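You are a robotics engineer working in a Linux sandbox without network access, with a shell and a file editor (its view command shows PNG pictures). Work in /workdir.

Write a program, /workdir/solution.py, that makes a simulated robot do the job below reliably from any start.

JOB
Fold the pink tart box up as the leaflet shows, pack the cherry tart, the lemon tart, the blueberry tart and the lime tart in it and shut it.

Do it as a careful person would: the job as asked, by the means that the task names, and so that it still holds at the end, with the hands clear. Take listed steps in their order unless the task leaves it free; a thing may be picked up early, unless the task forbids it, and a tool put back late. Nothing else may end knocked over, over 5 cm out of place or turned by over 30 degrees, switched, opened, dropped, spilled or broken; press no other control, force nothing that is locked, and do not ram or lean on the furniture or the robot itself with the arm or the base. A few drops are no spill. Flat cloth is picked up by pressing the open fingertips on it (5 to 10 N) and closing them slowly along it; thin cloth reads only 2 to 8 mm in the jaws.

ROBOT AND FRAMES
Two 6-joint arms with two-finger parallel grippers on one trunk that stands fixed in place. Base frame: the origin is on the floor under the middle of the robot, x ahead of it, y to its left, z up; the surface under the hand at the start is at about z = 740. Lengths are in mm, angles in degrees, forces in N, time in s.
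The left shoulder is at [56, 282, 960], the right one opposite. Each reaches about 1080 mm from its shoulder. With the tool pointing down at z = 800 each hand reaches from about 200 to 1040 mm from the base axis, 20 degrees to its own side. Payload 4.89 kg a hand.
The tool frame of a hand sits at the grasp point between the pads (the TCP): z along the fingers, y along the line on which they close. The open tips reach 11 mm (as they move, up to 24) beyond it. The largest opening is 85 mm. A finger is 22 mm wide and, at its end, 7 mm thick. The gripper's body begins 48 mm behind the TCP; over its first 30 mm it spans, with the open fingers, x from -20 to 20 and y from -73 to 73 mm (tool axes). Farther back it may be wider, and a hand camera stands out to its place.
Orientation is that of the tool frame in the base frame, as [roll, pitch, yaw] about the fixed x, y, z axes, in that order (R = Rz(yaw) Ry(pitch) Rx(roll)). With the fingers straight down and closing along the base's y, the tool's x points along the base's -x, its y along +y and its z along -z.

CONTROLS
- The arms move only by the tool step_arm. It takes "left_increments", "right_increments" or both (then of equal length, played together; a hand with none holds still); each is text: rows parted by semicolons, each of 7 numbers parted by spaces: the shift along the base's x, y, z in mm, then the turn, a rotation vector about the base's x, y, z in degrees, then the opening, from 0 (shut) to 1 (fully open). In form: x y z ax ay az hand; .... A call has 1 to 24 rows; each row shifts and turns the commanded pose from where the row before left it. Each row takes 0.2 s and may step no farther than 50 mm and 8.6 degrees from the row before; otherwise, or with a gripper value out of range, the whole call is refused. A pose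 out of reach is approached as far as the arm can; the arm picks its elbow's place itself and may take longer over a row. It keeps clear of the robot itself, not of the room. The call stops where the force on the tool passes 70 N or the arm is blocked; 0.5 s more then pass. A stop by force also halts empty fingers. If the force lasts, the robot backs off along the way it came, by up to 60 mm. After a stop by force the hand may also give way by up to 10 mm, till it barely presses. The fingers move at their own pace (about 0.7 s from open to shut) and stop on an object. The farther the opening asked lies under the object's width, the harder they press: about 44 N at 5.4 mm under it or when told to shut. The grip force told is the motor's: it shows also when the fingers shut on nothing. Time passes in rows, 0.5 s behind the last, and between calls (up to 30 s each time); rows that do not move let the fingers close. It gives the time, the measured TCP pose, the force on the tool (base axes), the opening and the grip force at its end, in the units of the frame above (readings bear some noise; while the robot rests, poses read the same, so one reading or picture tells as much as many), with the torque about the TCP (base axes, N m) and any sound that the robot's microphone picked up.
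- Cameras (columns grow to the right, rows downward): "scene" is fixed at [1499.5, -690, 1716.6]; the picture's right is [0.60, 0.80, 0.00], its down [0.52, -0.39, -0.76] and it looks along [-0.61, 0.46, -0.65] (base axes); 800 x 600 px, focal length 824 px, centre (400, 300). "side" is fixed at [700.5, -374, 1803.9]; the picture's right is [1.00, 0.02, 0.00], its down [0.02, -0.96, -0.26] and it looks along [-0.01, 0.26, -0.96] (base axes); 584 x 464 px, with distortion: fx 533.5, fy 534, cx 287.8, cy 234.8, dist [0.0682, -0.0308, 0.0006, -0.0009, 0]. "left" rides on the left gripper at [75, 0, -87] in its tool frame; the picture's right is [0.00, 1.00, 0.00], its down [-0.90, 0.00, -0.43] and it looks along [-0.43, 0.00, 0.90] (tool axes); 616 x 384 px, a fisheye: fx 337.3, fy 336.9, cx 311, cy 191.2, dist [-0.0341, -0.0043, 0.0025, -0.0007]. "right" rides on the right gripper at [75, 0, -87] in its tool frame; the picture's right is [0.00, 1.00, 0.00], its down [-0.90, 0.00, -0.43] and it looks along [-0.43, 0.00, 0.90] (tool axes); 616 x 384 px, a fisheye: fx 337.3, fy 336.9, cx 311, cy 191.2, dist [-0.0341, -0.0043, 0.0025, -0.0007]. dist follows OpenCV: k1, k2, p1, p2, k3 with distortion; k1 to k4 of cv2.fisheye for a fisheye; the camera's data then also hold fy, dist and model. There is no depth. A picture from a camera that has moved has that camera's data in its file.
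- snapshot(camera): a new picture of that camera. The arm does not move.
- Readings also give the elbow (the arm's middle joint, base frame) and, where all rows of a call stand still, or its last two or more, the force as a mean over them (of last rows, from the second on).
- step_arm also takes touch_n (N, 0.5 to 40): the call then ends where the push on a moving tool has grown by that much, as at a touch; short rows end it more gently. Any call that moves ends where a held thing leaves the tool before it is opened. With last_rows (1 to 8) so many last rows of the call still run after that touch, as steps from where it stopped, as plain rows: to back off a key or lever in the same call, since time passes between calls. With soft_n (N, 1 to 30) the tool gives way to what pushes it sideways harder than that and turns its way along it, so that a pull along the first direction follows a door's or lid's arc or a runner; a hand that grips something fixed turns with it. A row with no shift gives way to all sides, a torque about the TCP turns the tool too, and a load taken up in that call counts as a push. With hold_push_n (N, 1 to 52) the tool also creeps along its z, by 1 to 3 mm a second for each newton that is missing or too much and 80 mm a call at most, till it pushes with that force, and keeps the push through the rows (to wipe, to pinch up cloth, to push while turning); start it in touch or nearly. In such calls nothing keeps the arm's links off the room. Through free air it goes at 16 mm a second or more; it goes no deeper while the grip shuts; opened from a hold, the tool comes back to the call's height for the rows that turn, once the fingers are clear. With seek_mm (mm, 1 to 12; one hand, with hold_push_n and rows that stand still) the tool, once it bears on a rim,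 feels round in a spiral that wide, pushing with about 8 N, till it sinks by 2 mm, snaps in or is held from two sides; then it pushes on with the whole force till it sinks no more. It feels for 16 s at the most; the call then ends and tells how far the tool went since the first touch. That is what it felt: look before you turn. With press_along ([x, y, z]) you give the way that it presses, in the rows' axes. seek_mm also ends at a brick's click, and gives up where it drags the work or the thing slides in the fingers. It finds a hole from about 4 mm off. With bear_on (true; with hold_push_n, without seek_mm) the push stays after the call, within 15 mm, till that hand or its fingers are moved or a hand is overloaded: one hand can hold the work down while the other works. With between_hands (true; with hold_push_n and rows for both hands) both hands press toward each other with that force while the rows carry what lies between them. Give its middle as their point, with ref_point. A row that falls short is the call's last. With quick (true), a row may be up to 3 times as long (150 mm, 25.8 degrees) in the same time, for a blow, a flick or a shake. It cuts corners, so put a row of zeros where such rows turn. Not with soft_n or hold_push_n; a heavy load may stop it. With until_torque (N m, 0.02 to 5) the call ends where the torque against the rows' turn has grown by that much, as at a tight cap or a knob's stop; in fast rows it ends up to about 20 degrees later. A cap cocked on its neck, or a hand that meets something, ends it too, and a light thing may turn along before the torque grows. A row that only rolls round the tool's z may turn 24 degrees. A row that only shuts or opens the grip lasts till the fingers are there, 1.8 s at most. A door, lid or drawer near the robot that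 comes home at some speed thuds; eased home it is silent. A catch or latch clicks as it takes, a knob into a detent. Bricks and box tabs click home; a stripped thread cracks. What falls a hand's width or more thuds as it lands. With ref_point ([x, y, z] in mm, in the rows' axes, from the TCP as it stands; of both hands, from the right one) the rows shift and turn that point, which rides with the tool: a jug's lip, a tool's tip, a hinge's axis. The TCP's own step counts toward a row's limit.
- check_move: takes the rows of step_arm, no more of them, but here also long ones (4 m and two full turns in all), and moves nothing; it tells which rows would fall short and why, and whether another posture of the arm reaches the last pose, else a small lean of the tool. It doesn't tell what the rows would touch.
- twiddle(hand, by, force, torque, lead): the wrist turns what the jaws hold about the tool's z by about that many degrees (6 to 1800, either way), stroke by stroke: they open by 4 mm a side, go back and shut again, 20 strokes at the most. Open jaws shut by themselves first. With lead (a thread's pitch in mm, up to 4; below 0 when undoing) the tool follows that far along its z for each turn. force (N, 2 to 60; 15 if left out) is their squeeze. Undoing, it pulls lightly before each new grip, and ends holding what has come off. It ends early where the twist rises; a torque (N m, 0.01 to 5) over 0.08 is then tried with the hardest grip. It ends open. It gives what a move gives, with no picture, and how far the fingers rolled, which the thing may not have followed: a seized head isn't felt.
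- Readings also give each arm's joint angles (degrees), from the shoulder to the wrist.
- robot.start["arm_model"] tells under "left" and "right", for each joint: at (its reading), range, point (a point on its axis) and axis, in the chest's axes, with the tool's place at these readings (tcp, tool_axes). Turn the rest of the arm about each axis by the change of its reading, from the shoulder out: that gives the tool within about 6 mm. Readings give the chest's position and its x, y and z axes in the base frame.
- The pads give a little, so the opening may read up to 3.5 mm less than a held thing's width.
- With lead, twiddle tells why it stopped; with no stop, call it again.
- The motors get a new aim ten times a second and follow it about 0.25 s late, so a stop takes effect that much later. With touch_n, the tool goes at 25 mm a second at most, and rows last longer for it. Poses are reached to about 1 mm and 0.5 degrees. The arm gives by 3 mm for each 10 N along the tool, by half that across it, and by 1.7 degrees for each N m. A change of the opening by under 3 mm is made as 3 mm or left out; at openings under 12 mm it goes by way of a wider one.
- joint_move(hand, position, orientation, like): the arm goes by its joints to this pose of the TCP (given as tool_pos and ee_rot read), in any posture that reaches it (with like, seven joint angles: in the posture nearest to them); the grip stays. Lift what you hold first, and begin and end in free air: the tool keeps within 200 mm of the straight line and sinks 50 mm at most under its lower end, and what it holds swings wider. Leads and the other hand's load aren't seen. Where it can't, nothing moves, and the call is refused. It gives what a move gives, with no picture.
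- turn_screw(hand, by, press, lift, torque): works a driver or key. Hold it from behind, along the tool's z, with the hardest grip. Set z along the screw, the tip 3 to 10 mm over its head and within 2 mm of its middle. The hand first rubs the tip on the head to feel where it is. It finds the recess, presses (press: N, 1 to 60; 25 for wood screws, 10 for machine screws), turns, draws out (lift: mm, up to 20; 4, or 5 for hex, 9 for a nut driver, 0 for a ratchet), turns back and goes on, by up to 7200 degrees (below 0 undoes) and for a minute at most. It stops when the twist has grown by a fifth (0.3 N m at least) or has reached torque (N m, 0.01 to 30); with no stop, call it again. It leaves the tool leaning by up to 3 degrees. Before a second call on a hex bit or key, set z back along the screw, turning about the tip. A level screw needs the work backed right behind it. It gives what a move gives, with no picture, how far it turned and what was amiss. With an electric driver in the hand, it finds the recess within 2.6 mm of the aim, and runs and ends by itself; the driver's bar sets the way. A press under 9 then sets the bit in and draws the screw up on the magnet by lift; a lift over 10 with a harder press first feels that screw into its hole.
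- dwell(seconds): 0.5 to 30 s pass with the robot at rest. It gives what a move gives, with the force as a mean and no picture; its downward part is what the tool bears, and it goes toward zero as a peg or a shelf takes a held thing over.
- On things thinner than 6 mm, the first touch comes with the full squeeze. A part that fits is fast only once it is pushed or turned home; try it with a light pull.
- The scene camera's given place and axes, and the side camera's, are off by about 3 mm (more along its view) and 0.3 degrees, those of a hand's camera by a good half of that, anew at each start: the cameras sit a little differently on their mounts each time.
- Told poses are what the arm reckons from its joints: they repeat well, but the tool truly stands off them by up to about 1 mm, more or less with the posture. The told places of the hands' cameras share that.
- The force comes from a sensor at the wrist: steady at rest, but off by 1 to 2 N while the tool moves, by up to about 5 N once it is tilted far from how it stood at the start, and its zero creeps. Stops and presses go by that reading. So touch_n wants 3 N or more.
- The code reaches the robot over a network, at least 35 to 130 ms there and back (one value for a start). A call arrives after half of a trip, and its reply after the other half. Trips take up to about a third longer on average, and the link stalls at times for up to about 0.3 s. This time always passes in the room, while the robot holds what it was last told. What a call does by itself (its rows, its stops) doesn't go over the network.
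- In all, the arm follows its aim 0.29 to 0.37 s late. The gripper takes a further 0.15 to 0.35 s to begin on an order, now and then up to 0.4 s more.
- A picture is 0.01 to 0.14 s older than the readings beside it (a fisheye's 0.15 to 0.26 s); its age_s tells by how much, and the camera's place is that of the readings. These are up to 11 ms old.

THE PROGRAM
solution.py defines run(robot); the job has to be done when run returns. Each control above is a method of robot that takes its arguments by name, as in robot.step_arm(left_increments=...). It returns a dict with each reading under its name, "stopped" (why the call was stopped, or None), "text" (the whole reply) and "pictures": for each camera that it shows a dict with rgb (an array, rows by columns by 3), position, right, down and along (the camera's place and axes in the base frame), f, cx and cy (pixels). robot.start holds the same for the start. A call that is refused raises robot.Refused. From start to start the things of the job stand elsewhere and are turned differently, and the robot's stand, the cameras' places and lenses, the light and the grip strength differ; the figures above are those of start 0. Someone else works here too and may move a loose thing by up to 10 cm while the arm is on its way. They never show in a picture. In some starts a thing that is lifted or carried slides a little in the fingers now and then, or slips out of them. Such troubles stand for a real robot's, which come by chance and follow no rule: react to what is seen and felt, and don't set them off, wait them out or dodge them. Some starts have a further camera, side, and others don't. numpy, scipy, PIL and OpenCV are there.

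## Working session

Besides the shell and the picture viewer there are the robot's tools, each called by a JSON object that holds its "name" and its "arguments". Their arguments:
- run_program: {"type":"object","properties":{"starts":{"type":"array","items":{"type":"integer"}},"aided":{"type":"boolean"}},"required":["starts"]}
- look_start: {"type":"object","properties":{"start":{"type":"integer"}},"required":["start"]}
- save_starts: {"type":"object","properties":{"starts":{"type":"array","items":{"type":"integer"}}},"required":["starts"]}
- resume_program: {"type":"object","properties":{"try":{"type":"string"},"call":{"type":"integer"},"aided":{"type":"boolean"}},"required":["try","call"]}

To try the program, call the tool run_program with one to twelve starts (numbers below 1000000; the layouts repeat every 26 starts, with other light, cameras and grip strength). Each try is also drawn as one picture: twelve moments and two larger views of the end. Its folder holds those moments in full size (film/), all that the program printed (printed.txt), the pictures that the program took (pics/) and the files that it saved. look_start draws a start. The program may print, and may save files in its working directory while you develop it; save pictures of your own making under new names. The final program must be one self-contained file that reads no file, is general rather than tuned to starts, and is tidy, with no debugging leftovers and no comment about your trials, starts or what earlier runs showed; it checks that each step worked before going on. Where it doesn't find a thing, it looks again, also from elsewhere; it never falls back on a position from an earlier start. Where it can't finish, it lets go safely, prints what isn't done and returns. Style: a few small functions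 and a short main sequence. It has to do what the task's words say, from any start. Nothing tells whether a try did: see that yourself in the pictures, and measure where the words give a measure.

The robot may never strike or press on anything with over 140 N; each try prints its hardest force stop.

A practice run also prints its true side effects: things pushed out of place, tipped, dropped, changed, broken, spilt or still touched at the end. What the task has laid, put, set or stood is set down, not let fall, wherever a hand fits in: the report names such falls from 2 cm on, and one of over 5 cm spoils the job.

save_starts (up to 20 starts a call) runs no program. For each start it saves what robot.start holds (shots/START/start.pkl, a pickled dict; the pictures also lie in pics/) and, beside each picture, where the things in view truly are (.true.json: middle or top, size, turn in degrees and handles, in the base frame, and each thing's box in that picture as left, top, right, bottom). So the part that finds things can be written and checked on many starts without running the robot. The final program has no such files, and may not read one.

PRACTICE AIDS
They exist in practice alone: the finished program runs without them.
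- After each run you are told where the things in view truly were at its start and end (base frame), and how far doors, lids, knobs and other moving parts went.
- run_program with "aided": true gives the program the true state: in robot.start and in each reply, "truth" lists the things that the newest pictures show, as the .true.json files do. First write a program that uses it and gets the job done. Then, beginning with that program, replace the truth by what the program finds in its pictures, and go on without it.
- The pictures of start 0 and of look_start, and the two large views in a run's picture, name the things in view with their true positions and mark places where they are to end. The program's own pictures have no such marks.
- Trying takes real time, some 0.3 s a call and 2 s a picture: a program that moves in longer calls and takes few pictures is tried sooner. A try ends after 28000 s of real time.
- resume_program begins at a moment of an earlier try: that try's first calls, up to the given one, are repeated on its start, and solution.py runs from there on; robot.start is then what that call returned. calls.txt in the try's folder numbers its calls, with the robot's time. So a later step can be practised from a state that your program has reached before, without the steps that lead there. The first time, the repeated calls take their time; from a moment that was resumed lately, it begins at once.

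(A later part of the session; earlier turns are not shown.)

{"name": "run_program", "arguments": {"starts": [336,337,338,339,340,343,347,350,355,359,360,361]}}

```text
start 336: the program ran to its end; ended at 1215 s after 569 calls; force stops 0; side effects: none; picture: runs/112_start336/film.png
truly, at the start (base frame, mm): pink tart box middle [603.0, -8.0, 741.0], turned -94.0 degrees; cherry tart middle [382.0, -125.0, 750.0], turned 176.0 degrees; pink tart box inside top [605.0, -8.0, 743.0], turned -94.0 degrees; lemon tart middle [298.0, 87.0, 750.0], turned -66.0 degrees; blueberry tart middle [996.0, -191.0, 750.0], turned 53.0 degrees; lime tart middle [1028.0, -11.0, 750.0], turned -119.0 degrees; box leaflet middle [733.0, 275.0, 873.0], turned -1.0 degrees; pink tart box left front ear middle [497.0, 106.0, 741.0], turned to -0.0 degrees (shut 90.0, open 0.0); pink tart box right back ear middle [708.0, -121.0, 741.0], turned to 0.0 degrees (shut 90.0, open 0.0); pink tart box left side middle [610.0, 99.0, 741.0], turned to -0.0 degrees (shut 90.0, open 0.0); pink tart box right side middle [597.0, -115.0, 741.0], turned to -0.0 degrees (shut 90.0, open 0.0); pink tart box right lid wing middle [819.0, -118.0, 741.0], turned to 0.0 degrees (shut 90.0, open 0.0); pink tart box front wall middle [491.0, -1.0, 741.0], turned to -0.0 degrees (shut 90.0, open 0.0); pink tart box wall top middle [462.0, 1.0, 741.0], turned to -0.0 degrees (shut 90.0, open 0.0); pink tart box inner wall middle [434.0, 3.0, 741.0], turned to -0.0 degrees (shut 90.0, open 0.0); pink tart box left back ear middle [721.0, 92.0, 741.0], turned to 0.0 degrees (shut 90.0, open 0.0)
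truly, at the end (base frame, mm): pink tart box middle [528.0, -91.0, 741.0], turned -99.0 degrees; cherry tart middle [491.0, -116.0, 753.0], turned -140.0 degrees; pink tart box inside top [529.0, -91.0, 743.0], turned -99.0 degrees; lemon tart middle [557.0, -129.0, 753.0], turned 175.0 degrees; blueberry tart middle [567.0, -62.0, 753.0], turned 72.0 degrees; lime tart middle [502.0, -52.0, 753.0], turned 160.0 degrees
truly, parts that move: pink tart box left front ear turns from 90 (shut) to 0 (open) degrees: -0 at the start, -18.6 to 150.5 on the way, 89.6 at the end; pink tart box right back ear turns from 90 (shut) to 0 (open) degrees: 0 at the start, -20 to 172 on the way, 89.6 at the end; pink tart box left side turns from 90 (shut) to 0 (open) degrees: -0 at the start, -0 to 143.6 on the way, 89.6 at the end; pink tart box right side turns from 90 (shut) to 0 (open) degrees: -0 at the start, -0 to 144.2 on the way, 89.5 at the end; pink tart box right lid wing turns from 90 (shut) to 0 (open) degrees: 0 at the start, 0 to 172 on the way, 91.1 at the end; pink tart box front wall turns from 90 (shut) to 0 (open) degrees: -0 at the start, -0 to 91.2 on the way, 89.4 at the end; pink tart box wall top turns from 90 (shut) to 0 (open) degrees: -0 at the start, -0 to 97 on the way, 89.5 at the end; pink tart box inner wall turns from 90 (shut) to 0 (open) degrees: -0 at the start, -0 to 109.1 on the way, 89.7 at the end

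start 337: the program did not end by itself; ended at 17499 s after 15856 calls; force stops 0; side effects: tart cherry is still touched; tart box roll is still touched; picture: runs/112_start337/film.png
truly, at the start (base frame, mm): pink tart box middle [629.0, -74.0, 741.0], turned -90.0 degrees; cherry tart middle [255.0, -212.0, 750.0], turned 10.0 degrees; pink tart box inside top [630.0, -74.0, 743.0], turned -90.0 degrees; lemon tart middle [335.0, -135.0, 750.0], turned -87.0 degrees; blueberry tart middle [1014.0, -170.0, 750.0], turned -161.0 degrees; lime tart middle [1034.0, 74.0, 750.0], turned -77.0 degrees; box leaflet middle [726.0, 170.0, 873.0], turned -2.0 degrees; pink tart box left front ear middle [516.0, 33.0, 741.0], turned to -0.0 degrees (shut 90.0, open 0.0); pink tart box left side middle [628.0, 33.0, 741.0], turned to -0.0 degrees (shut 90.0, open 0.0); pink tart box right side middle [629.0, -181.0, 741.0], turned to -0.0 degrees (shut 90.0, open 0.0); pink tart box front wall middle [516.0, -74.0, 741.0], turned to -0.0 degrees (shut 90.0, open 0.0); pink tart box wall top middle [487.0, -74.0, 741.0], turned to -0.0 degrees (shut 90.0, open 0.0); pink tart box inner wall middle [459.0, -74.0, 741.0], turned to -0.0 degrees (shut 90.0, open 0.0); pink tart box left back ear middle [740.0, 33.0, 741.0], turned to 0.0 degrees (shut 90.0, open 0.0); pink tart box right front ear middle [516.0, -181.0, 741.0], turned to -0.0 degrees (shut 90.0, open 0.0); pink tart box right back ear middle [741.0, -181.0, 741.0], turned to 0.0 degrees (shut 90.0, open 0.0)
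truly, at the end (base frame, mm): pink tart box middle [510.0, -156.0, 741.0], turned -105.0 degrees; cherry tart middle [473.0, -182.0, 753.0], turned -112.0 degrees; pink tart box inside top [511.0, -157.0, 743.0], turned -105.0 degrees; lemon tart middle [439.0, 108.0, 750.0], turned -78.0 degrees; blueberry tart middle [348.0, 97.0, 750.0], turned -114.0 degrees; lime tart middle [411.0, 187.0, 750.0], turned -44.0 degrees; pink tart box right side middle [489.0, -235.0, 767.0], turned to 89.5 degrees (shut 90.0, open 0.0); pink tart box right front ear middle [415.0, -185.0, 767.0], turned to 89.6 degrees (shut 90.0, open 0.0); pink tart box inner wall middle [433.0, -136.0, 767.0], turned to 86.9 degrees (shut 90.0, open 0.0); pink tart box wall top middle [429.0, -135.0, 792.0], turned to 92.3 degrees (shut 90.0, open 0.0); pink tart box front wall middle [426.0, -134.0, 767.0], turned to 89.5 degrees (shut 90.0, open 0.0); pink tart box left front ear middle [443.0, -84.0, 767.0], turned to 89.6 degrees (shut 90.0, open 0.0); pink tart box right back ear middle [578.0, -229.0, 767.0], turned to 87.3 degrees (shut 90.0, open 0.0); pink tart box left side middle [531.0, -77.0, 767.0], turned to 89.5 degrees (shut 90.0, open 0.0); pink tart box back wall middle [615.0, -184.0, 753.0], turned to 27.6 degrees (shut 90.0, open 0.0); pink tart box left back ear middle [605.0, -126.0, 767.0], turned to 87.2 degrees (shut 90.0, open 0.0)
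truly, parts that move: pink tart box left front ear turns from 90 (shut) to 0 (open) degrees: -0 at the start, -17.3 to 150.9 on the way, 89.6 at the end; pink tart box left side turns from 90 (shut) to 0 (open) degrees: -0 at the start, -0 to 143 on the way, 89.5 at the end; pink tart box right side turns from 90 (shut) to 0 (open) degrees: -0 at the start, -0 to 143.7 on the way, 89.5 at the end; pink tart box front wall turns from 90 (shut) to 0 (open) degrees: -0 at the start, -0 to 92.9 on the way, 89.5 at the end; pink tart box wall top turns from 90 (shut) to 0 (open) degrees: -0 at the start, -0 to 98.6 on the way, 92.3 at the end; pink tart box inner wall turns from 90 (shut) to 0 (open) degrees: -0 at the start, -0 to 108.5 on the way, 86.9 at the end; pink tart box left back ear turns from 90 (shut) to 0 (open) degrees: 0 at the start, -17.3 to 172 on the way, 87.2 at the end; pink tart box right front ear turns from 90 (shut) to 0 (open) degrees: -0 at the start, -18.8 to 145.7 on the way, 89.6 at the end

start 338: the program ran to its end; ended at 1358 s after 642 calls; force stops 0; side effects: none; picture: runs/112_start338/film.png
truly, at the start (base frame, mm): pink tart box middle [637.0, 1.0, 741.0], turned -105.0 degrees; cherry tart middle [314.0, -185.0, 750.0], turned 106.0 degrees; pink tart box inside top [639.0, 0.0, 743.0], turned -105.0 degrees; lemon tart middle [431.0, -176.0, 750.0], turned -176.0 degrees; blueberry tart middle [1084.0, 146.0, 750.0], turned -41.0 degrees; lime tart middle [950.0, 133.0, 750.0], turned 46.0 degrees; box leaflet middle [665.0, 276.0, 873.0], turned -2.0 degrees; pink tart box left front ear middle [556.0, 133.0, 741.0], turned to -0.0 degrees (shut 90.0, open 0.0); pink tart box left side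 middle [665.0, 104.0, 741.0], turned to -0.0 degrees (shut 90.0, open 0.0); pink tart box front wall middle [529.0, 30.0, 741.0], turned to -0.0 degrees (shut 90.0, open 0.0); pink tart box wall top middle [501.0, 37.0, 741.0], turned to -0.0 degrees (shut 90.0, open 0.0); pink tart box inner wall middle [473.0, 45.0, 741.0], turned to -0.0 degrees (shut 90.0, open 0.0); pink tart box left back ear middle [773.0, 75.0, 741.0], turned to 0.0 degrees (shut 90.0, open 0.0); pink tart box right side middle [609.0, -103.0, 741.0], turned to -0.0 degrees (shut 90.0, open 0.0); pink tart box right back ear middle [717.0, -131.0, 741.0], turned to 0.0 degrees (shut 90.0, open 0.0); pink tart box right front ear middle [501.0, -74.0, 741.0], turned to -0.0 degrees (shut 90.0, open 0.0)
truly, at the end (base frame, mm): pink tart box middle [530.0, -88.0, 741.0], turned -99.0 degrees; cherry tart middle [497.0, -113.0, 753.0], turned -174.0 degrees; pink tart box inside top [532.0, -88.0, 743.0], turned -99.0 degrees; lemon tart middle [563.0, -128.0, 753.0], turned 107.0 degrees; blueberry tart middle [573.0, -60.0, 753.0], turned -40.0 degrees; lime tart middle [507.0, -52.0, 753.0], turned -43.0 degrees
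truly, parts that move: pink tart box left front ear turns from 90 (shut) to 0 (open) degrees: -0 at the start, -18.7 to 145.2 on the way, 89.6 at the end; pink tart box left side turns from 90 (shut) to 0 (open) degrees: -0 at the start, -0 to 143.6 on the way, 89.5 at the end; pink tart box front wall turns from 90 (shut) to 0 (open) degrees: -0 at the start, -0 to 93.3 on the way, 89.4 at the end; pink tart box wall top turns from 90 (shut) to 0 (open) degrees: -0 at the start, -0 to 98.3 on the way, 91.8 at the end; pink tart box inner wall turns from 90 (shut) to 0 (open) degrees: -0 at the start, -0 to 108.6 on the way, 87.4 at the end; pink tart box left back ear turns from 90 (shut) to 0 (open) degrees: 0 at the start, -18.6 to 172 on the way, 89.7 at the end; pink tart box right side turns from 90 (shut) to 0 (open) degrees: -0 at the start, -0 to 144.1 on the way, 89.5 at the end; pink tart box right back ear turns from 90 (shut) to 0 (open) degrees: 0 at the start, -20 to 172 on the way, 89.7 at the end
stage_tarts: there is no tart in the jaws
pack: there is no tart in the jaws
pack: there is no tart in the jaws

start 339: the program ran to its end; ended at 1107 s after 484 calls; force stops 0; side effects: none; picture: runs/112_start339/film.png
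truly, at the start (base frame, mm): pink tart box middle [567.0, -3.0, 741.0], turned -97.0 degrees; cherry tart middle [314.0, 158.0, 750.0], turned 75.0 degrees; pink tart box inside top [568.0, -4.0, 743.0], turned -97.0 degrees; lemon tart middle [271.0, -53.0, 750.0], turned 168.0 degrees; blueberry tart middle [968.0, 156.0, 750.0], turned -60.0 degrees; lime tart middle [1049.0, -115.0, 750.0], turned -170.0 degrees; box leaflet middle [695.0, 262.0, 873.0], turned -4.0 degrees; pink tart box left front ear middle [469.0, 117.0, 741.0], turned to -0.0 degrees (shut 90.0, open 0.0); pink tart box left side middle [580.0, 103.0, 741.0], turned to -0.0 degrees (shut 90.0, open 0.0); pink tart box right back ear middle [664.0, -124.0, 741.0], turned to 0.0 degrees (shut 90.0, open 0.0); pink tart box right lid wing middle [775.0, -128.0, 741.0], turned to 0.0 degrees (shut 90.0, open 0.0); pink tart box left back ear middle [691.0, 89.0, 741.0], turned to 0.0 degrees (shut 90.0, open 0.0); pink tart box front wall middle [455.0, 11.0, 741.0], turned to -0.0 degrees (shut 90.0, open 0.0); pink tart box wall top middle [427.0, 15.0, 741.0], turned to -0.0 degrees (shut 90.0, open 0.0); pink tart box right side middle [553.0, -110.0, 741.0], turned to -0.0 degrees (shut 90.0, open 0.0); pink tart box inner wall middle [399.0, 18.0, 741.0], turned to -0.0 degrees (shut 90.0, open 0.0)
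truly, at the end (base frame, mm): pink tart box middle [518.0, -87.0, 741.0], turned -98.0 degrees; cherry tart middle [482.0, -116.0, 753.0], turned 48.0 degrees; pink tart box inside top [520.0, -87.0, 743.0], turned -98.0 degrees; lemon tart middle [549.0, -126.0, 753.0], turned 56.0 degrees; blueberry tart middle [553.0, -62.0, 753.0], turned -47.0 degrees; lime tart middle [492.0, -50.0, 753.0], turned 118.0 degrees
truly, parts that move: pink tart box left front ear turns from 90 (shut) to 0 (open) degrees: -0 at the start, -18.6 to 151 on the way, 89.6 at the end; pink tart box left side turns from 90 (shut) to 0 (open) degrees: -0 at the start, -0 to 143.6 on the way, 89.5 at the end; pink tart box right back ear turns from 90 (shut) to 0 (open) degrees: 0 at the start, -19 to 172 on the way, 89.6 at the end; pink tart box right lid wing turns from 90 (shut) to 0 (open) degrees: 0 at the start, 0 to 172 on the way, 90.3 at the end; pink tart box left back ear turns from 90 (shut) to 0 (open) degrees: 0 at the start, -18.6 to 172 on the way, 89.7 at the end; pink tart box front wall turns from 90 (shut) to 0 (open) degrees: -0 at the start, -0 to 92 on the way, 89.4 at the end; pink tart box wall top turns from 90 (shut) to 0 (open) degrees: -0 at the start, -0 to 98.3 on the way, 90.1 at the end; pink tart box right side turns from 90 (shut) to 0 (open) degrees: -0 at the start, -0 to 143.7 on the way, 89.5 at the end

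start 340: the program ran to its end; ended at 1153 s after 553 calls; force stops 0; side effects: none; picture: runs/112_start340/film.png
truly, at the start (base frame, mm): pink tart box middle [592.0, 70.0, 741.0], turned -107.0 degrees; cherry tart middle [319.0, -51.0, 750.0], turned -27.0 degrees; pink tart box inside top [593.0, 69.0, 743.0], turned -107.0 degrees; lemon tart middle [338.0, 148.0, 750.0], turned 166.0 degrees; blueberry tart middle [1049.0, 67.0, 750.0], turned 10.0 degrees; lime tart middle [955.0, -98.0, 750.0], turned 75.0 degrees; box leaflet middle [717.0, 309.0, 873.0], turned -5.0 degrees; pink tart box right side middle [560.0, -33.0, 741.0], turned to -0.0 degrees (shut 90.0, open 0.0); pink tart box right back ear middle [666.0, -66.0, 741.0], turned to 0.0 degrees (shut 90.0, open 0.0); pink tart box right front ear middle [452.0, 1.0, 741.0], turned to -0.0 degrees (shut 90.0, open 0.0); pink tart box left side middle [623.0, 172.0, 741.0], turned to -0.0 degrees (shut 90.0, open 0.0); pink tart box left back ear middle [730.0, 139.0, 741.0], turned to 0.0 degrees (shut 90.0, open 0.0); pink tart box left front ear middle [516.0, 205.0, 741.0], turned to -0.0 degrees (shut 90.0, open 0.0); pink tart box right lid wing middle [775.0, -89.0, 741.0], turned to 0.0 degrees (shut 90.0, open 0.0); pink tart box back wall middle [699.0, 36.0, 741.0], turned to -0.0 degrees (shut 90.0, open 0.0); pink tart box front wall middle [484.0, 103.0, 741.0], turned to -0.0 degrees (shut 90.0, open 0.0)
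truly, at the end (base frame, mm): pink tart box middle [510.0, -68.0, 741.0], turned -99.0 degrees; cherry tart middle [473.0, -93.0, 753.0], turned -49.0 degrees; pink tart box inside top [511.0, -68.0, 743.0], turned -99.0 degrees; lemon tart middle [539.0, -106.0, 753.0], turned 49.0 degrees; blueberry tart middle [550.0, -39.0, 753.0], turned 29.0 degrees; lime tart middle [483.0, -30.0, 753.0], turned 0.0 degrees
truly, parts that move: pink tart box right side turns from 90 (shut) to 0 (open) degrees: -0 at the start, -0 to 144 on the way, 89.5 at the end; pink tart box right back ear turns from 90 (shut) to 0 (open) degrees: 0 at the start, -19.7 to 172 on the way, 89.8 at the end; pink tart box right front ear turns from 90 (shut) to 0 (open) degrees: -0 at the start, -19.7 to 148.9 on the way, 89.6 at the end; pink tart box left side turns from 90 (shut) to 0 (open) degrees: -0 at the start, -0 to 143.8 on the way, 89.5 at the end; pink tart box left back ear turns from 90 (shut) to 0 (open) degrees: 0 at the start, -19 to 172 on the way, 89.8 at the end; pink tart box left front ear turns from 90 (shut) to 0 (open) degrees: -0 at the start, -19.1 to 147.7 on the way, 89.6 at the end; pink tart box right lid wing turns from 90 (shut) to 0 (open) degrees: 0 at the start, 0 to 172 on the way, 90.5 at the end; pink tart box back wall turns from 90 (shut) to 0 (open) degrees: -0 at the start, -2.3 to 90.5 on the way, 90.2 at the end

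start 343: the program ran to its end; ended at 1269 s after 587 calls; force stops 0; side effects: none; picture: runs/112_start343/film.png
truly, at the start (base frame, mm): pink tart box middle [701.0, 146.0, 741.0], turned -68.0 degrees; cherry tart middle [384.0, 10.0, 750.0], turned 21.0 degrees; pink tart box inside top [702.0, 146.0, 743.0], turned -68.0 degrees; lemon tart middle [301.0, 205.0, 750.0], turned -130.0 degrees; blueberry tart middle [994.0, -18.0, 750.0], turned 160.0 degrees; lime tart middle [1085.0, 153.0, 750.0], turned 54.0 degrees; box leaflet middle [605.0, 405.0, 873.0], turned 2.0 degrees; pink tart box left back ear middle [764.0, 287.0, 741.0], turned to 0.0 degrees (shut 90.0, open 0.0); pink tart box left side middle [661.0, 245.0, 741.0], turned to -0.0 degrees (shut 90.0, open 0.0); pink tart box right front ear middle [637.0, 4.0, 741.0], turned to -0.0 degrees (shut 90.0, open 0.0); pink tart box left lid wing middle [871.0, 319.0, 741.0], turned to 0.0 degrees (shut 90.0, open 0.0); pink tart box left front ear middle [556.0, 203.0, 741.0], turned to -0.0 degrees (shut 90.0, open 0.0); pink tart box back wall middle [805.0, 188.0, 741.0], turned to -0.0 degrees (shut 90.0, open 0.0); pink tart box inner wall middle [543.0, 82.0, 741.0], turned to -0.0 degrees (shut 90.0, open 0.0); pink tart box wall top middle [570.0, 93.0, 741.0], turned to -0.0 degrees (shut 90.0, open 0.0); pink tart box front wall middle [597.0, 104.0, 741.0], turned to -0.0 degrees (shut 90.0, open 0.0)
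truly, at the end (base frame, mm): pink tart box middle [518.0, 6.0, 741.0], turned -94.0 degrees; cherry tart middle [486.0, -23.0, 753.0], turned 73.0 degrees; pink tart box inside top [519.0, 6.0, 743.0], turned -94.0 degrees; lemon tart middle [551.0, -31.0, 753.0], turned 119.0 degrees; blueberry tart middle [557.0, 38.0, 753.0], turned 171.0 degrees; lime tart middle [491.0, 40.0, 753.0], turned -32.0 degrees; box leaflet middle [601.0, 431.0, 873.0], turned 1.0 degrees
truly, parts that move: pink tart box left back ear turns from 90 (shut) to 0 (open) degrees: 0 at the start, -19.9 to 172 on the way, 89.6 at the end; pink tart box left side turns from 90 (shut) to 0 (open) degrees: -0 at the start, -0 to 144.1 on the way, 89.5 at the end; pink tart box right front ear turns from 90 (shut) to 0 (open) degrees: -0 at the start, -16.9 to 149.6 on the way, 89.6 at the end; pink tart box left lid wing turns from 90 (shut) to 0 (open) degrees: 0 at the start, 0 to 172 on the way, 92.8 at the end; pink tart box left front ear turns from 90 (shut) to 0 (open) degrees: -0 at the start, -20 to 147.3 on the way, 89.6 at the end; pink tart box back wall turns from 90 (shut) to 0 (open) degrees: -0 at the start, -1.1 to 90.5 on the way, 89.9 at the end; pink tart box inner wall turns from 90 (shut) to 0 (open) degrees: -0 at the start, -0 to 108.6 on the way, 88.2 at the end; pink tart box wall top turns from 90 (shut) to 0 (open) degrees: -0 at the start, -0 to 98.5 on the way, 91 at the end

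start 347: the program ran to its end; ended at 1231 s after 546 calls; force stops 0; side effects: none; picture: runs/112_start347/film.png
truly, at the start (base frame, mm): pink tart box middle [734.0, -64.0, 741.0], turned 80.0 degrees; cherry tart middle [329.0, -234.0, 750.0], turned 66.0 degrees; pink tart box inside top [733.0, -64.0, 743.0], turned 80.0 degrees; lemon tart middle [322.0, -42.0, 750.0], turned 95.0 degrees; blueberry tart middle [988.0, -97.0, 750.0], turned -119.0 degrees; lime tart middle [962.0, 112.0, 750.0], turned -120.0 degrees; box leaflet middle [603.0, 204.0, 873.0], turned -8.0 degrees; pink tart box right back ear middle [644.0, 61.0, 741.0], turned to 0.0 degrees (shut 90.0, open 0.0); pink tart box right side middle [754.0, 41.0, 741.0], turned to -0.0 degrees (shut 90.0, open 0.0); pink tart box left back ear middle [605.0, -149.0, 741.0], turned to 0.0 degrees (shut 90.0, open 0.0); pink tart box left lid wing middle [498.0, -119.0, 741.0], turned to 0.0 degrees (shut 90.0, open 0.0); pink tart box right lid wing middle [533.0, 72.0, 741.0], turned to 0.0 degrees (shut 90.0, open 0.0); pink tart box left side middle [715.0, -170.0, 741.0], turned to -0.0 degrees (shut 90.0, open 0.0); pink tart box right front ear middle [864.0, 21.0, 741.0], turned to -0.0 degrees (shut 90.0, open 0.0); pink tart box back wall middle [624.0, -44.0, 741.0], turned to -0.0 degrees (shut 90.0, open 0.0); pink tart box lid middle [519.0, -24.0, 741.0], turned to 0.0 degrees (shut 90.0, open 0.0)
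truly, at the end (base frame, mm): pink tart box middle [507.0, -139.0, 741.0], turned -107.0 degrees; cherry tart middle [468.0, -161.0, 753.0], turned 62.0 degrees; pink tart box inside top [509.0, -140.0, 743.0], turned -107.0 degrees; lemon tart middle [531.0, -182.0, 753.0], turned -21.0 degrees; blueberry tart middle [549.0, -119.0, 753.0], turned -91.0 degrees; lime tart middle [488.0, -100.0, 753.0], turned 125.0 degrees
truly, parts that move: pink tart box right back ear turns from 90 (shut) to 0 (open) degrees: 0 at the start, -19.8 to 172 on the way, 89.7 at the end; pink tart box right side turns from 90 (shut) to 0 (open) degrees: -0 at the start, -0 to 144 on the way, 89.5 at the end; pink tart box left back ear turns from 90 (shut) to 0 (open) degrees: 0 at the start, -20.1 to 172 on the way, 89.9 at the end; pink tart box left lid wing turns from 90 (shut) to 0 (open) degrees: 0 at the start, 0 to 172 on the way, 92.8 at the end; pink tart box right lid wing turns from 90 (shut) to 0 (open) degrees: 0 at the start, 0 to 172 on the way, 90.9 at the end; pink tart box left side turns from 90 (shut) to 0 (open) degrees: -0 at the start, -0 to 144.2 on the way, 89.5 at the end; pink tart box right front ear turns from 90 (shut) to 0 (open) degrees: -0 at the start, -19.8 to 150.7 on the way, 89.6 at the end; pink tart box back wall turns from 90 (shut) to 0 (open) degrees: -0 at the start, -2.2 to 90.5 on the way, 90.1 at the end

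start 350: the program ran to its end; ended at 1112 s after 488 calls; force stops 0; side effects: none; picture: runs/112_start350/film.png
truly, at the start (base frame, mm): pink tart box middle [592.0, -145.0, 741.0], turned -92.0 degrees; cherry tart middle [254.0, -73.0, 750.0], turned 0.0 degrees; pink tart box inside top [594.0, -145.0, 743.0], turned -92.0 degrees; lemon tart middle [301.0, -208.0, 750.0], turned 0.0 degrees; blueberry tart middle [1047.0, -236.0, 750.0], turned -126.0 degrees; lime tart middle [952.0, 84.0, 750.0], turned 70.0 degrees; box leaflet middle [547.0, 144.0, 873.0], turned 10.0 degrees; pink tart box left side middle [595.0, -38.0, 741.0], turned to -0.0 degrees (shut 90.0, open 0.0); pink tart box left front ear middle [483.0, -35.0, 741.0], turned to -0.0 degrees (shut 90.0, open 0.0); pink tart box right side middle [588.0, -252.0, 741.0], turned to -0.0 degrees (shut 90.0, open 0.0); pink tart box right back ear middle [700.0, -256.0, 741.0], turned to 0.0 degrees (shut 90.0, open 0.0); pink tart box left back ear middle [707.0, -42.0, 741.0], turned to 0.0 degrees (shut 90.0, open 0.0); pink tart box right front ear middle [476.0, -248.0, 741.0], turned to -0.0 degrees (shut 90.0, open 0.0); pink tart box front wall middle [480.0, -142.0, 741.0], turned to -0.0 degrees (shut 90.0, open 0.0); pink tart box wall top middle [451.0, -141.0, 741.0], turned to -0.0 degrees (shut 90.0, open 0.0); pink tart box inner wall middle [422.0, -140.0, 741.0], turned to -0.0 degrees (shut 90.0, open 0.0)
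truly, at the end (base frame, mm): pink tart box middle [513.0, -201.0, 741.0], turned -103.0 degrees; cherry tart middle [477.0, -225.0, 753.0], turned -27.0 degrees; pink tart box inside top [515.0, -201.0, 743.0], turned -103.0 degrees; lemon tart middle [540.0, -242.0, 753.0], turned -92.0 degrees; blueberry tart middle [556.0, -176.0, 753.0], turned -42.0 degrees; lime tart middle [490.0, -162.0, 753.0], turned -31.0 degrees; pink tart box right side middle [495.0, -281.0, 767.0], turned to 89.5 degrees (shut 90.0, open 0.0); pink tart box right lid wing middle [499.0, -276.0, 769.0], turned to 90.5 degrees (shut 90.0, open 0.0)
truly, parts that move: pink tart box left side turns from 90 (shut) to 0 (open) degrees: -0 at the start, -0 to 143.4 on the way, 89.5 at the end; pink tart box left front ear turns from 90 (shut) to 0 (open) degrees: -0 at the start, -18.3 to 148.7 on the way, 89.6 at the end; pink tart box right side turns from 90 (shut) to 0 (open) degrees: -0 at the start, -0 to 143.7 on the way, 89.5 at the end; pink tart box right back ear turns from 90 (shut) to 0 (open) degrees: 0 at the start, -19 to 172 on the way, 89.6 at the end; pink tart box left back ear turns from 90 (shut) to 0 (open) degrees: 0 at the start, -18.2 to 172 on the way, 89.7 at the end; pink tart box right front ear turns from 90 (shut) to 0 (open) degrees: -0 at the start, -19 to 148 on the way, 89.6 at the end; pink tart box front wall turns from 90 (shut) to 0 (open) degrees: -0 at the start, -0 to 92.6 on the way, 89.4 at the end; pink tart box wall top turns from 90 (shut) to 0 (open) degrees: -0 at the start, -0 to 97 on the way, 90.7 at the end

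start 355: the program ran to its end; ended at 1161 s after 517 calls; force stops 0; side effects: none; picture: runs/112_start355/film.png
truly, at the start (base frame, mm): pink tart box middle [648.0, -109.0, 741.0], turned -113.0 degrees; cherry tart middle [361.0, -126.0, 750.0], turned 40.0 degrees; pink tart box inside top [650.0, -109.0, 743.0], turned -113.0 degrees; lemon tart middle [355.0, 141.0, 750.0], turned -151.0 degrees; blueberry tart middle [897.0, 71.0, 750.0], turned -13.0 degrees; lime tart middle [990.0, 62.0, 750.0], turned -47.0 degrees; box leaflet middle [704.0, 239.0, 873.0], turned 3.0 degrees; pink tart box right side middle [607.0, -207.0, 741.0], turned to -0.0 degrees (shut 90.0, open 0.0); pink tart box right back ear middle [710.0, -250.0, 741.0], turned to 0.0 degrees (shut 90.0, open 0.0); pink tart box back wall middle [752.0, -152.0, 741.0], turned to -0.0 degrees (shut 90.0, open 0.0); pink tart box right front ear middle [503.0, -164.0, 741.0], turned to -0.0 degrees (shut 90.0, open 0.0); pink tart box right lid wing middle [816.0, -284.0, 741.0], turned to 0.0 degrees (shut 90.0, open 0.0); pink tart box front wall middle [545.0, -65.0, 741.0], turned to -0.0 degrees (shut 90.0, open 0.0); pink tart box wall top middle [518.0, -54.0, 741.0], turned to -0.0 degrees (shut 90.0, open 0.0); pink tart box lid middle [850.0, -193.0, 741.0], turned to -0.0 degrees (shut 90.0, open 0.0); pink tart box left side middle [690.0, -10.0, 741.0], turned to -0.0 degrees (shut 90.0, open 0.0)
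truly, at the end (base frame, mm): pink tart box middle [524.0, -118.0, 741.0], turned -99.0 degrees; cherry tart middle [486.0, -147.0, 753.0], turned 37.0 degrees; pink tart box inside top [525.0, -118.0, 743.0], turned -99.0 degrees; lemon tart middle [552.0, -158.0, 753.0], turned 139.0 degrees; blueberry tart middle [563.0, -91.0, 753.0], turned -9.0 degrees; lime tart middle [497.0, -81.0, 753.0], turned -132.0 degrees
truly, parts that move: pink tart box right side turns from 90 (shut) to 0 (open) degrees: -0 at the start, -0 to 143.7 on the way, 89.5 at the end; pink tart box right back ear turns from 90 (shut) to 0 (open) degrees: 0 at the start, -18.8 to 172 on the way, 89.6 at the end; pink tart box back wall turns from 90 (shut) to 0 (open) degrees: -0 at the start, -1.7 to 90.5 on the way, 90 at the end; pink tart box right front ear turns from 90 (shut) to 0 (open) degrees: -0 at the start, -18.8 to 147.1 on the way, 89.6 at the end; pink tart box right lid wing turns from 90 (shut) to 0 (open) degrees: 0 at the start, 0 to 172 on the way, 90.2 at the end; pink tart box front wall turns from 90 (shut) to 0 (open) degrees: -0 at the start, -0 to 93.6 on the way, 89.4 at the end; pink tart box wall top turns from 90 (shut) to 0 (open) degrees: -0 at the start, -0 to 97.8 on the way, 89.7 at the end; pink tart box lid turns from 90 (shut) to 0 (open) degrees: -0 at the start, -0.8 to 92.3 on the way, 92.3 at the end

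start 359: the program ran to its end; ended at 1158 s after 541 calls; force stops 0; side effects: none; picture: runs/112_start359/film.png
truly, at the start (base frame, mm): pink tart box middle [614.0, -87.0, 741.0], turned -96.0 degrees; cherry tart middle [359.0, -105.0, 750.0], turned -140.0 degrees; pink tart box inside top [616.0, -87.0, 743.0], turned -96.0 degrees; lemon tart middle [407.0, 86.0, 750.0], turned 51.0 degrees; blueberry tart middle [878.0, 65.0, 750.0], turned -146.0 degrees; lime tart middle [1018.0, 72.0, 750.0], turned -70.0 degrees; box leaflet middle [691.0, 239.0, 873.0], turned -7.0 degrees; pink tart box left front ear middle [513.0, 31.0, 741.0], turned to -0.0 degrees (shut 90.0, open 0.0); pink tart box left side middle [625.0, 20.0, 741.0], turned to -0.0 degrees (shut 90.0, open 0.0); pink tart box right back ear middle [714.0, -205.0, 741.0], turned to 0.0 degrees (shut 90.0, open 0.0); pink tart box right side middle [603.0, -194.0, 741.0], turned to -0.0 degrees (shut 90.0, open 0.0); pink tart box right lid wing middle [826.0, -206.0, 741.0], turned to 0.0 degrees (shut 90.0, open 0.0); pink tart box front wall middle [503.0, -75.0, 741.0], turned to -0.0 degrees (shut 90.0, open 0.0); pink tart box wall top middle [474.0, -72.0, 741.0], turned to -0.0 degrees (shut 90.0, open 0.0); pink tart box inner wall middle [445.0, -69.0, 741.0], turned to -0.0 degrees (shut 90.0, open 0.0); pink tart box left back ear middle [736.0, 8.0, 741.0], turned to 0.0 degrees (shut 90.0, open 0.0)
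truly, at the end (base frame, mm): pink tart box middle [510.0, -102.0, 741.0], turned -102.0 degrees; cherry tart middle [471.0, -126.0, 753.0], turned -147.0 degrees; pink tart box inside top [511.0, -102.0, 743.0], turned -102.0 degrees; lemon tart middle [536.0, -143.0, 753.0], turned -62.0 degrees; blueberry tart middle [551.0, -77.0, 753.0], turned -146.0 degrees; lime tart middle [487.0, -62.0, 753.0], turned -156.0 degrees
truly, parts that move: pink tart box left front ear turns from 90 (shut) to 0 (open) degrees: -0 at the start, -19.1 to 150.4 on the way, 89.6 at the end; pink tart box left side turns from 90 (shut) to 0 (open) degrees: -0 at the start, -0 to 143.8 on the way, 89.5 at the end; pink tart box right back ear turns from 90 (shut) to 0 (open) degrees: 0 at the start, -19.6 to 172 on the way, 89.7 at the end; pink tart box right side turns from 90 (shut) to 0 (open) degrees: -0 at the start, -0 to 144 on the way, 89.5 at the end; pink tart box right lid wing turns from 90 (shut) to 0 (open) degrees: 0 at the start, 0 to 172 on the way, 90.5 at the end; pink tart box front wall turns from 90 (shut) to 0 (open) degrees: -0 at the start, -0 to 93.4 on the way, 89.4 at the end; pink tart box wall top turns from 90 (shut) to 0 (open) degrees: -0 at the start, -0 to 98.6 on the way, 91.1 at the end; pink tart box inner wall turns from 90 (shut) to 0 (open) degrees: -0 at the start, -0 to 108.6 on the way, 88.1 at the end

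start 360: the program ran to its end; ended at 1266 s after 573 calls; force stops 0; side effects: none; picture: runs/112_start360/film.png
truly, at the start (base frame, mm): pink tart box middle [652.0, -121.0, 741.0], turned 115.0 degrees; cherry tart middle [263.0, -224.0, 750.0], turned 120.0 degrees; pink tart box inside top [650.0, -121.0, 743.0], turned 115.0 degrees; lemon tart middle [366.0, 91.0, 750.0], turned 16.0 degrees; blueberry tart middle [929.0, -237.0, 750.0], turned -158.0 degrees; lime tart middle [1058.0, -125.0, 750.0], turned 85.0 degrees; box leaflet middle [692.0, 169.0, 873.0], turned 2.0 degrees; pink tart box left back ear middle [595.0, -264.0, 741.0], turned to 0.0 degrees (shut 90.0, open 0.0); pink tart box left side middle [696.0, -218.0, 741.0], turned to -0.0 degrees (shut 90.0, open 0.0); pink tart box right side middle [607.0, -23.0, 741.0], turned to -0.0 degrees (shut 90.0, open 0.0); pink tart box left lid wing middle [490.0, -301.0, 741.0], turned to 0.0 degrees (shut 90.0, open 0.0); pink tart box right front ear middle [709.0, 24.0, 741.0], turned to -0.0 degrees (shut 90.0, open 0.0); pink tart box right back ear middle [505.0, -70.0, 741.0], turned to 0.0 degrees (shut 90.0, open 0.0); pink tart box back wall middle [550.0, -167.0, 741.0], turned to -0.0 degrees (shut 90.0, open 0.0); pink tart box left front ear middle [799.0, -171.0, 741.0], turned to -0.0 degrees (shut 90.0, open 0.0); pink tart box lid middle [452.0, -212.0, 741.0], turned to 0.0 degrees (shut 90.0, open 0.0)
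truly, at the end (base frame, mm): pink tart box middle [504.0, -176.0, 741.0], turned -107.0 degrees; cherry tart middle [466.0, -197.0, 753.0], turned 110.0 degrees; pink tart box inside top [506.0, -176.0, 743.0], turned -107.0 degrees; lemon tart middle [528.0, -218.0, 753.0], turned -103.0 degrees; blueberry tart middle [549.0, -153.0, 753.0], turned -148.0 degrees; lime tart middle [484.0, -137.0, 753.0], turned -57.0 degrees
truly, parts that move: pink tart box left back ear turns from 90 (shut) to 0 (open) degrees: 0 at the start, -18.2 to 172 on the way, 89.6 at the end; pink tart box left side turns from 90 (shut) to 0 (open) degrees: -0 at the start, -0 to 143.4 on the way, 89.5 at the end; pink tart box right side turns from 90 (shut) to 0 (open) degrees: -0 at the start, -0 to 144.7 on the way, 89.5 at the end; pink tart box left lid wing turns from 90 (shut) to 0 (open) degrees: 0 at the start, 0 to 172 on the way, 92.9 at the end; pink tart box right front ear turns from 90 (shut) to 0 (open) degrees: -0 at the start, -21.4 to 150.6 on the way, 89.6 at the end; pink tart box right back ear turns from 90 (shut) to 0 (open) degrees: 0 at the start, -21.3 to 172 on the way, 89.6 at the end; pink tart box back wall turns from 90 (shut) to 0 (open) degrees: -0 at the start, -2.9 to 90.5 on the way, 89.5 at the end; pink tart box left front ear turns from 90 (shut) to 0 (open) degrees: -0 at the start, -18.2 to 146.2 on the way, 89.6 at the end
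pack: there is no tart in the jaws
pack: there is no tart in the jaws

start 361: the program ran to its end; ended at 1180 s after 538 calls; force stops 0; side effects: none; picture: runs/112_start361/film.png
truly, at the start (base frame, mm): pink tart box middle [632.0, -36.0, 741.0], turned -83.0 degrees; cherry tart middle [339.0, -24.0, 750.0], turned -106.0 degrees; pink tart box inside top [634.0, -36.0, 743.0], turned -83.0 degrees; lemon tart middle [390.0, 102.0, 750.0], turned 46.0 degrees; blueberry tart middle [1038.0, -113.0, 750.0], turned -86.0 degrees; lime tart middle [1039.0, 38.0, 750.0], turned 141.0 degrees; box leaflet middle [613.0, 294.0, 873.0], turned -4.0 degrees; pink tart box right front ear middle [534.0, -156.0, 741.0], turned to -0.0 degrees (shut 90.0, open 0.0); pink tart box right side middle [645.0, -143.0, 741.0], turned to -0.0 degrees (shut 90.0, open 0.0); pink tart box front wall middle [521.0, -50.0, 741.0], turned to -0.0 degrees (shut 90.0, open 0.0); pink tart box wall top middle [492.0, -54.0, 741.0], turned to -0.0 degrees (shut 90.0, open 0.0); pink tart box inner wall middle [464.0, -57.0, 741.0], turned to -0.0 degrees (shut 90.0, open 0.0); pink tart box right back ear middle [756.0, -129.0, 741.0], turned to 0.0 degrees (shut 90.0, open 0.0); pink tart box left side middle [619.0, 70.0, 741.0], turned to -0.0 degrees (shut 90.0, open 0.0); pink tart box left front ear middle [508.0, 56.0, 741.0], turned to -0.0 degrees (shut 90.0, open 0.0); pink tart box back wall middle [744.0, -23.0, 741.0], turned to -0.0 degrees (shut 90.0, open 0.0)
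truly, at the end (base frame, mm): pink tart box middle [526.0, -66.0, 741.0], turned -98.0 degrees; cherry tart middle [489.0, -95.0, 753.0], turned 153.0 degrees; pink tart box inside top [528.0, -66.0, 743.0], turned -98.0 degrees; lemon tart middle [556.0, -106.0, 753.0], turned -63.0 degrees; blueberry tart middle [564.0, -39.0, 753.0], turned -67.0 degrees; lime tart middle [499.0, -28.0, 753.0], turned 96.0 degrees; box leaflet middle [613.0, 294.0, 873.0], turned -4.0 degrees
truly, parts that move: pink tart box right front ear turns from 90 (shut) to 0 (open) degrees: -0 at the start, -19.3 to 148.3 on the way, 89.6 at the end; pink tart box right side turns from 90 (shut) to 0 (open) degrees: -0 at the start, -0 to 143.8 on the way, 89.5 at the end; pink tart box front wall turns from 90 (shut) to 0 (open) degrees: -0 at the start, -0 to 94.4 on the way, 89.4 at the end; pink tart box wall top turns from 90 (shut) to 0 (open) degrees: -0 at the start, -0 to 98.2 on the way, 90.7 at the end; pink tart box inner wall turns from 90 (shut) to 0 (open) degrees: -0 at the start, -0 to 108.7 on the way, 88.5 at the end; pink tart box right back ear turns from 90 (shut) to 0 (open) degrees: 0 at the start, -19.2 to 172 on the way, 89.6 at the end; pink tart box left side turns from 90 (shut) to 0 (open) degrees: -0 at the start, -0 to 143.2 on the way, 89.5 at the end; pink tart box left front ear turns from 90 (shut) to 0 (open) degrees: -0 at the start, -17.8 to 149.1 on the way, 89.6 at the end
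```

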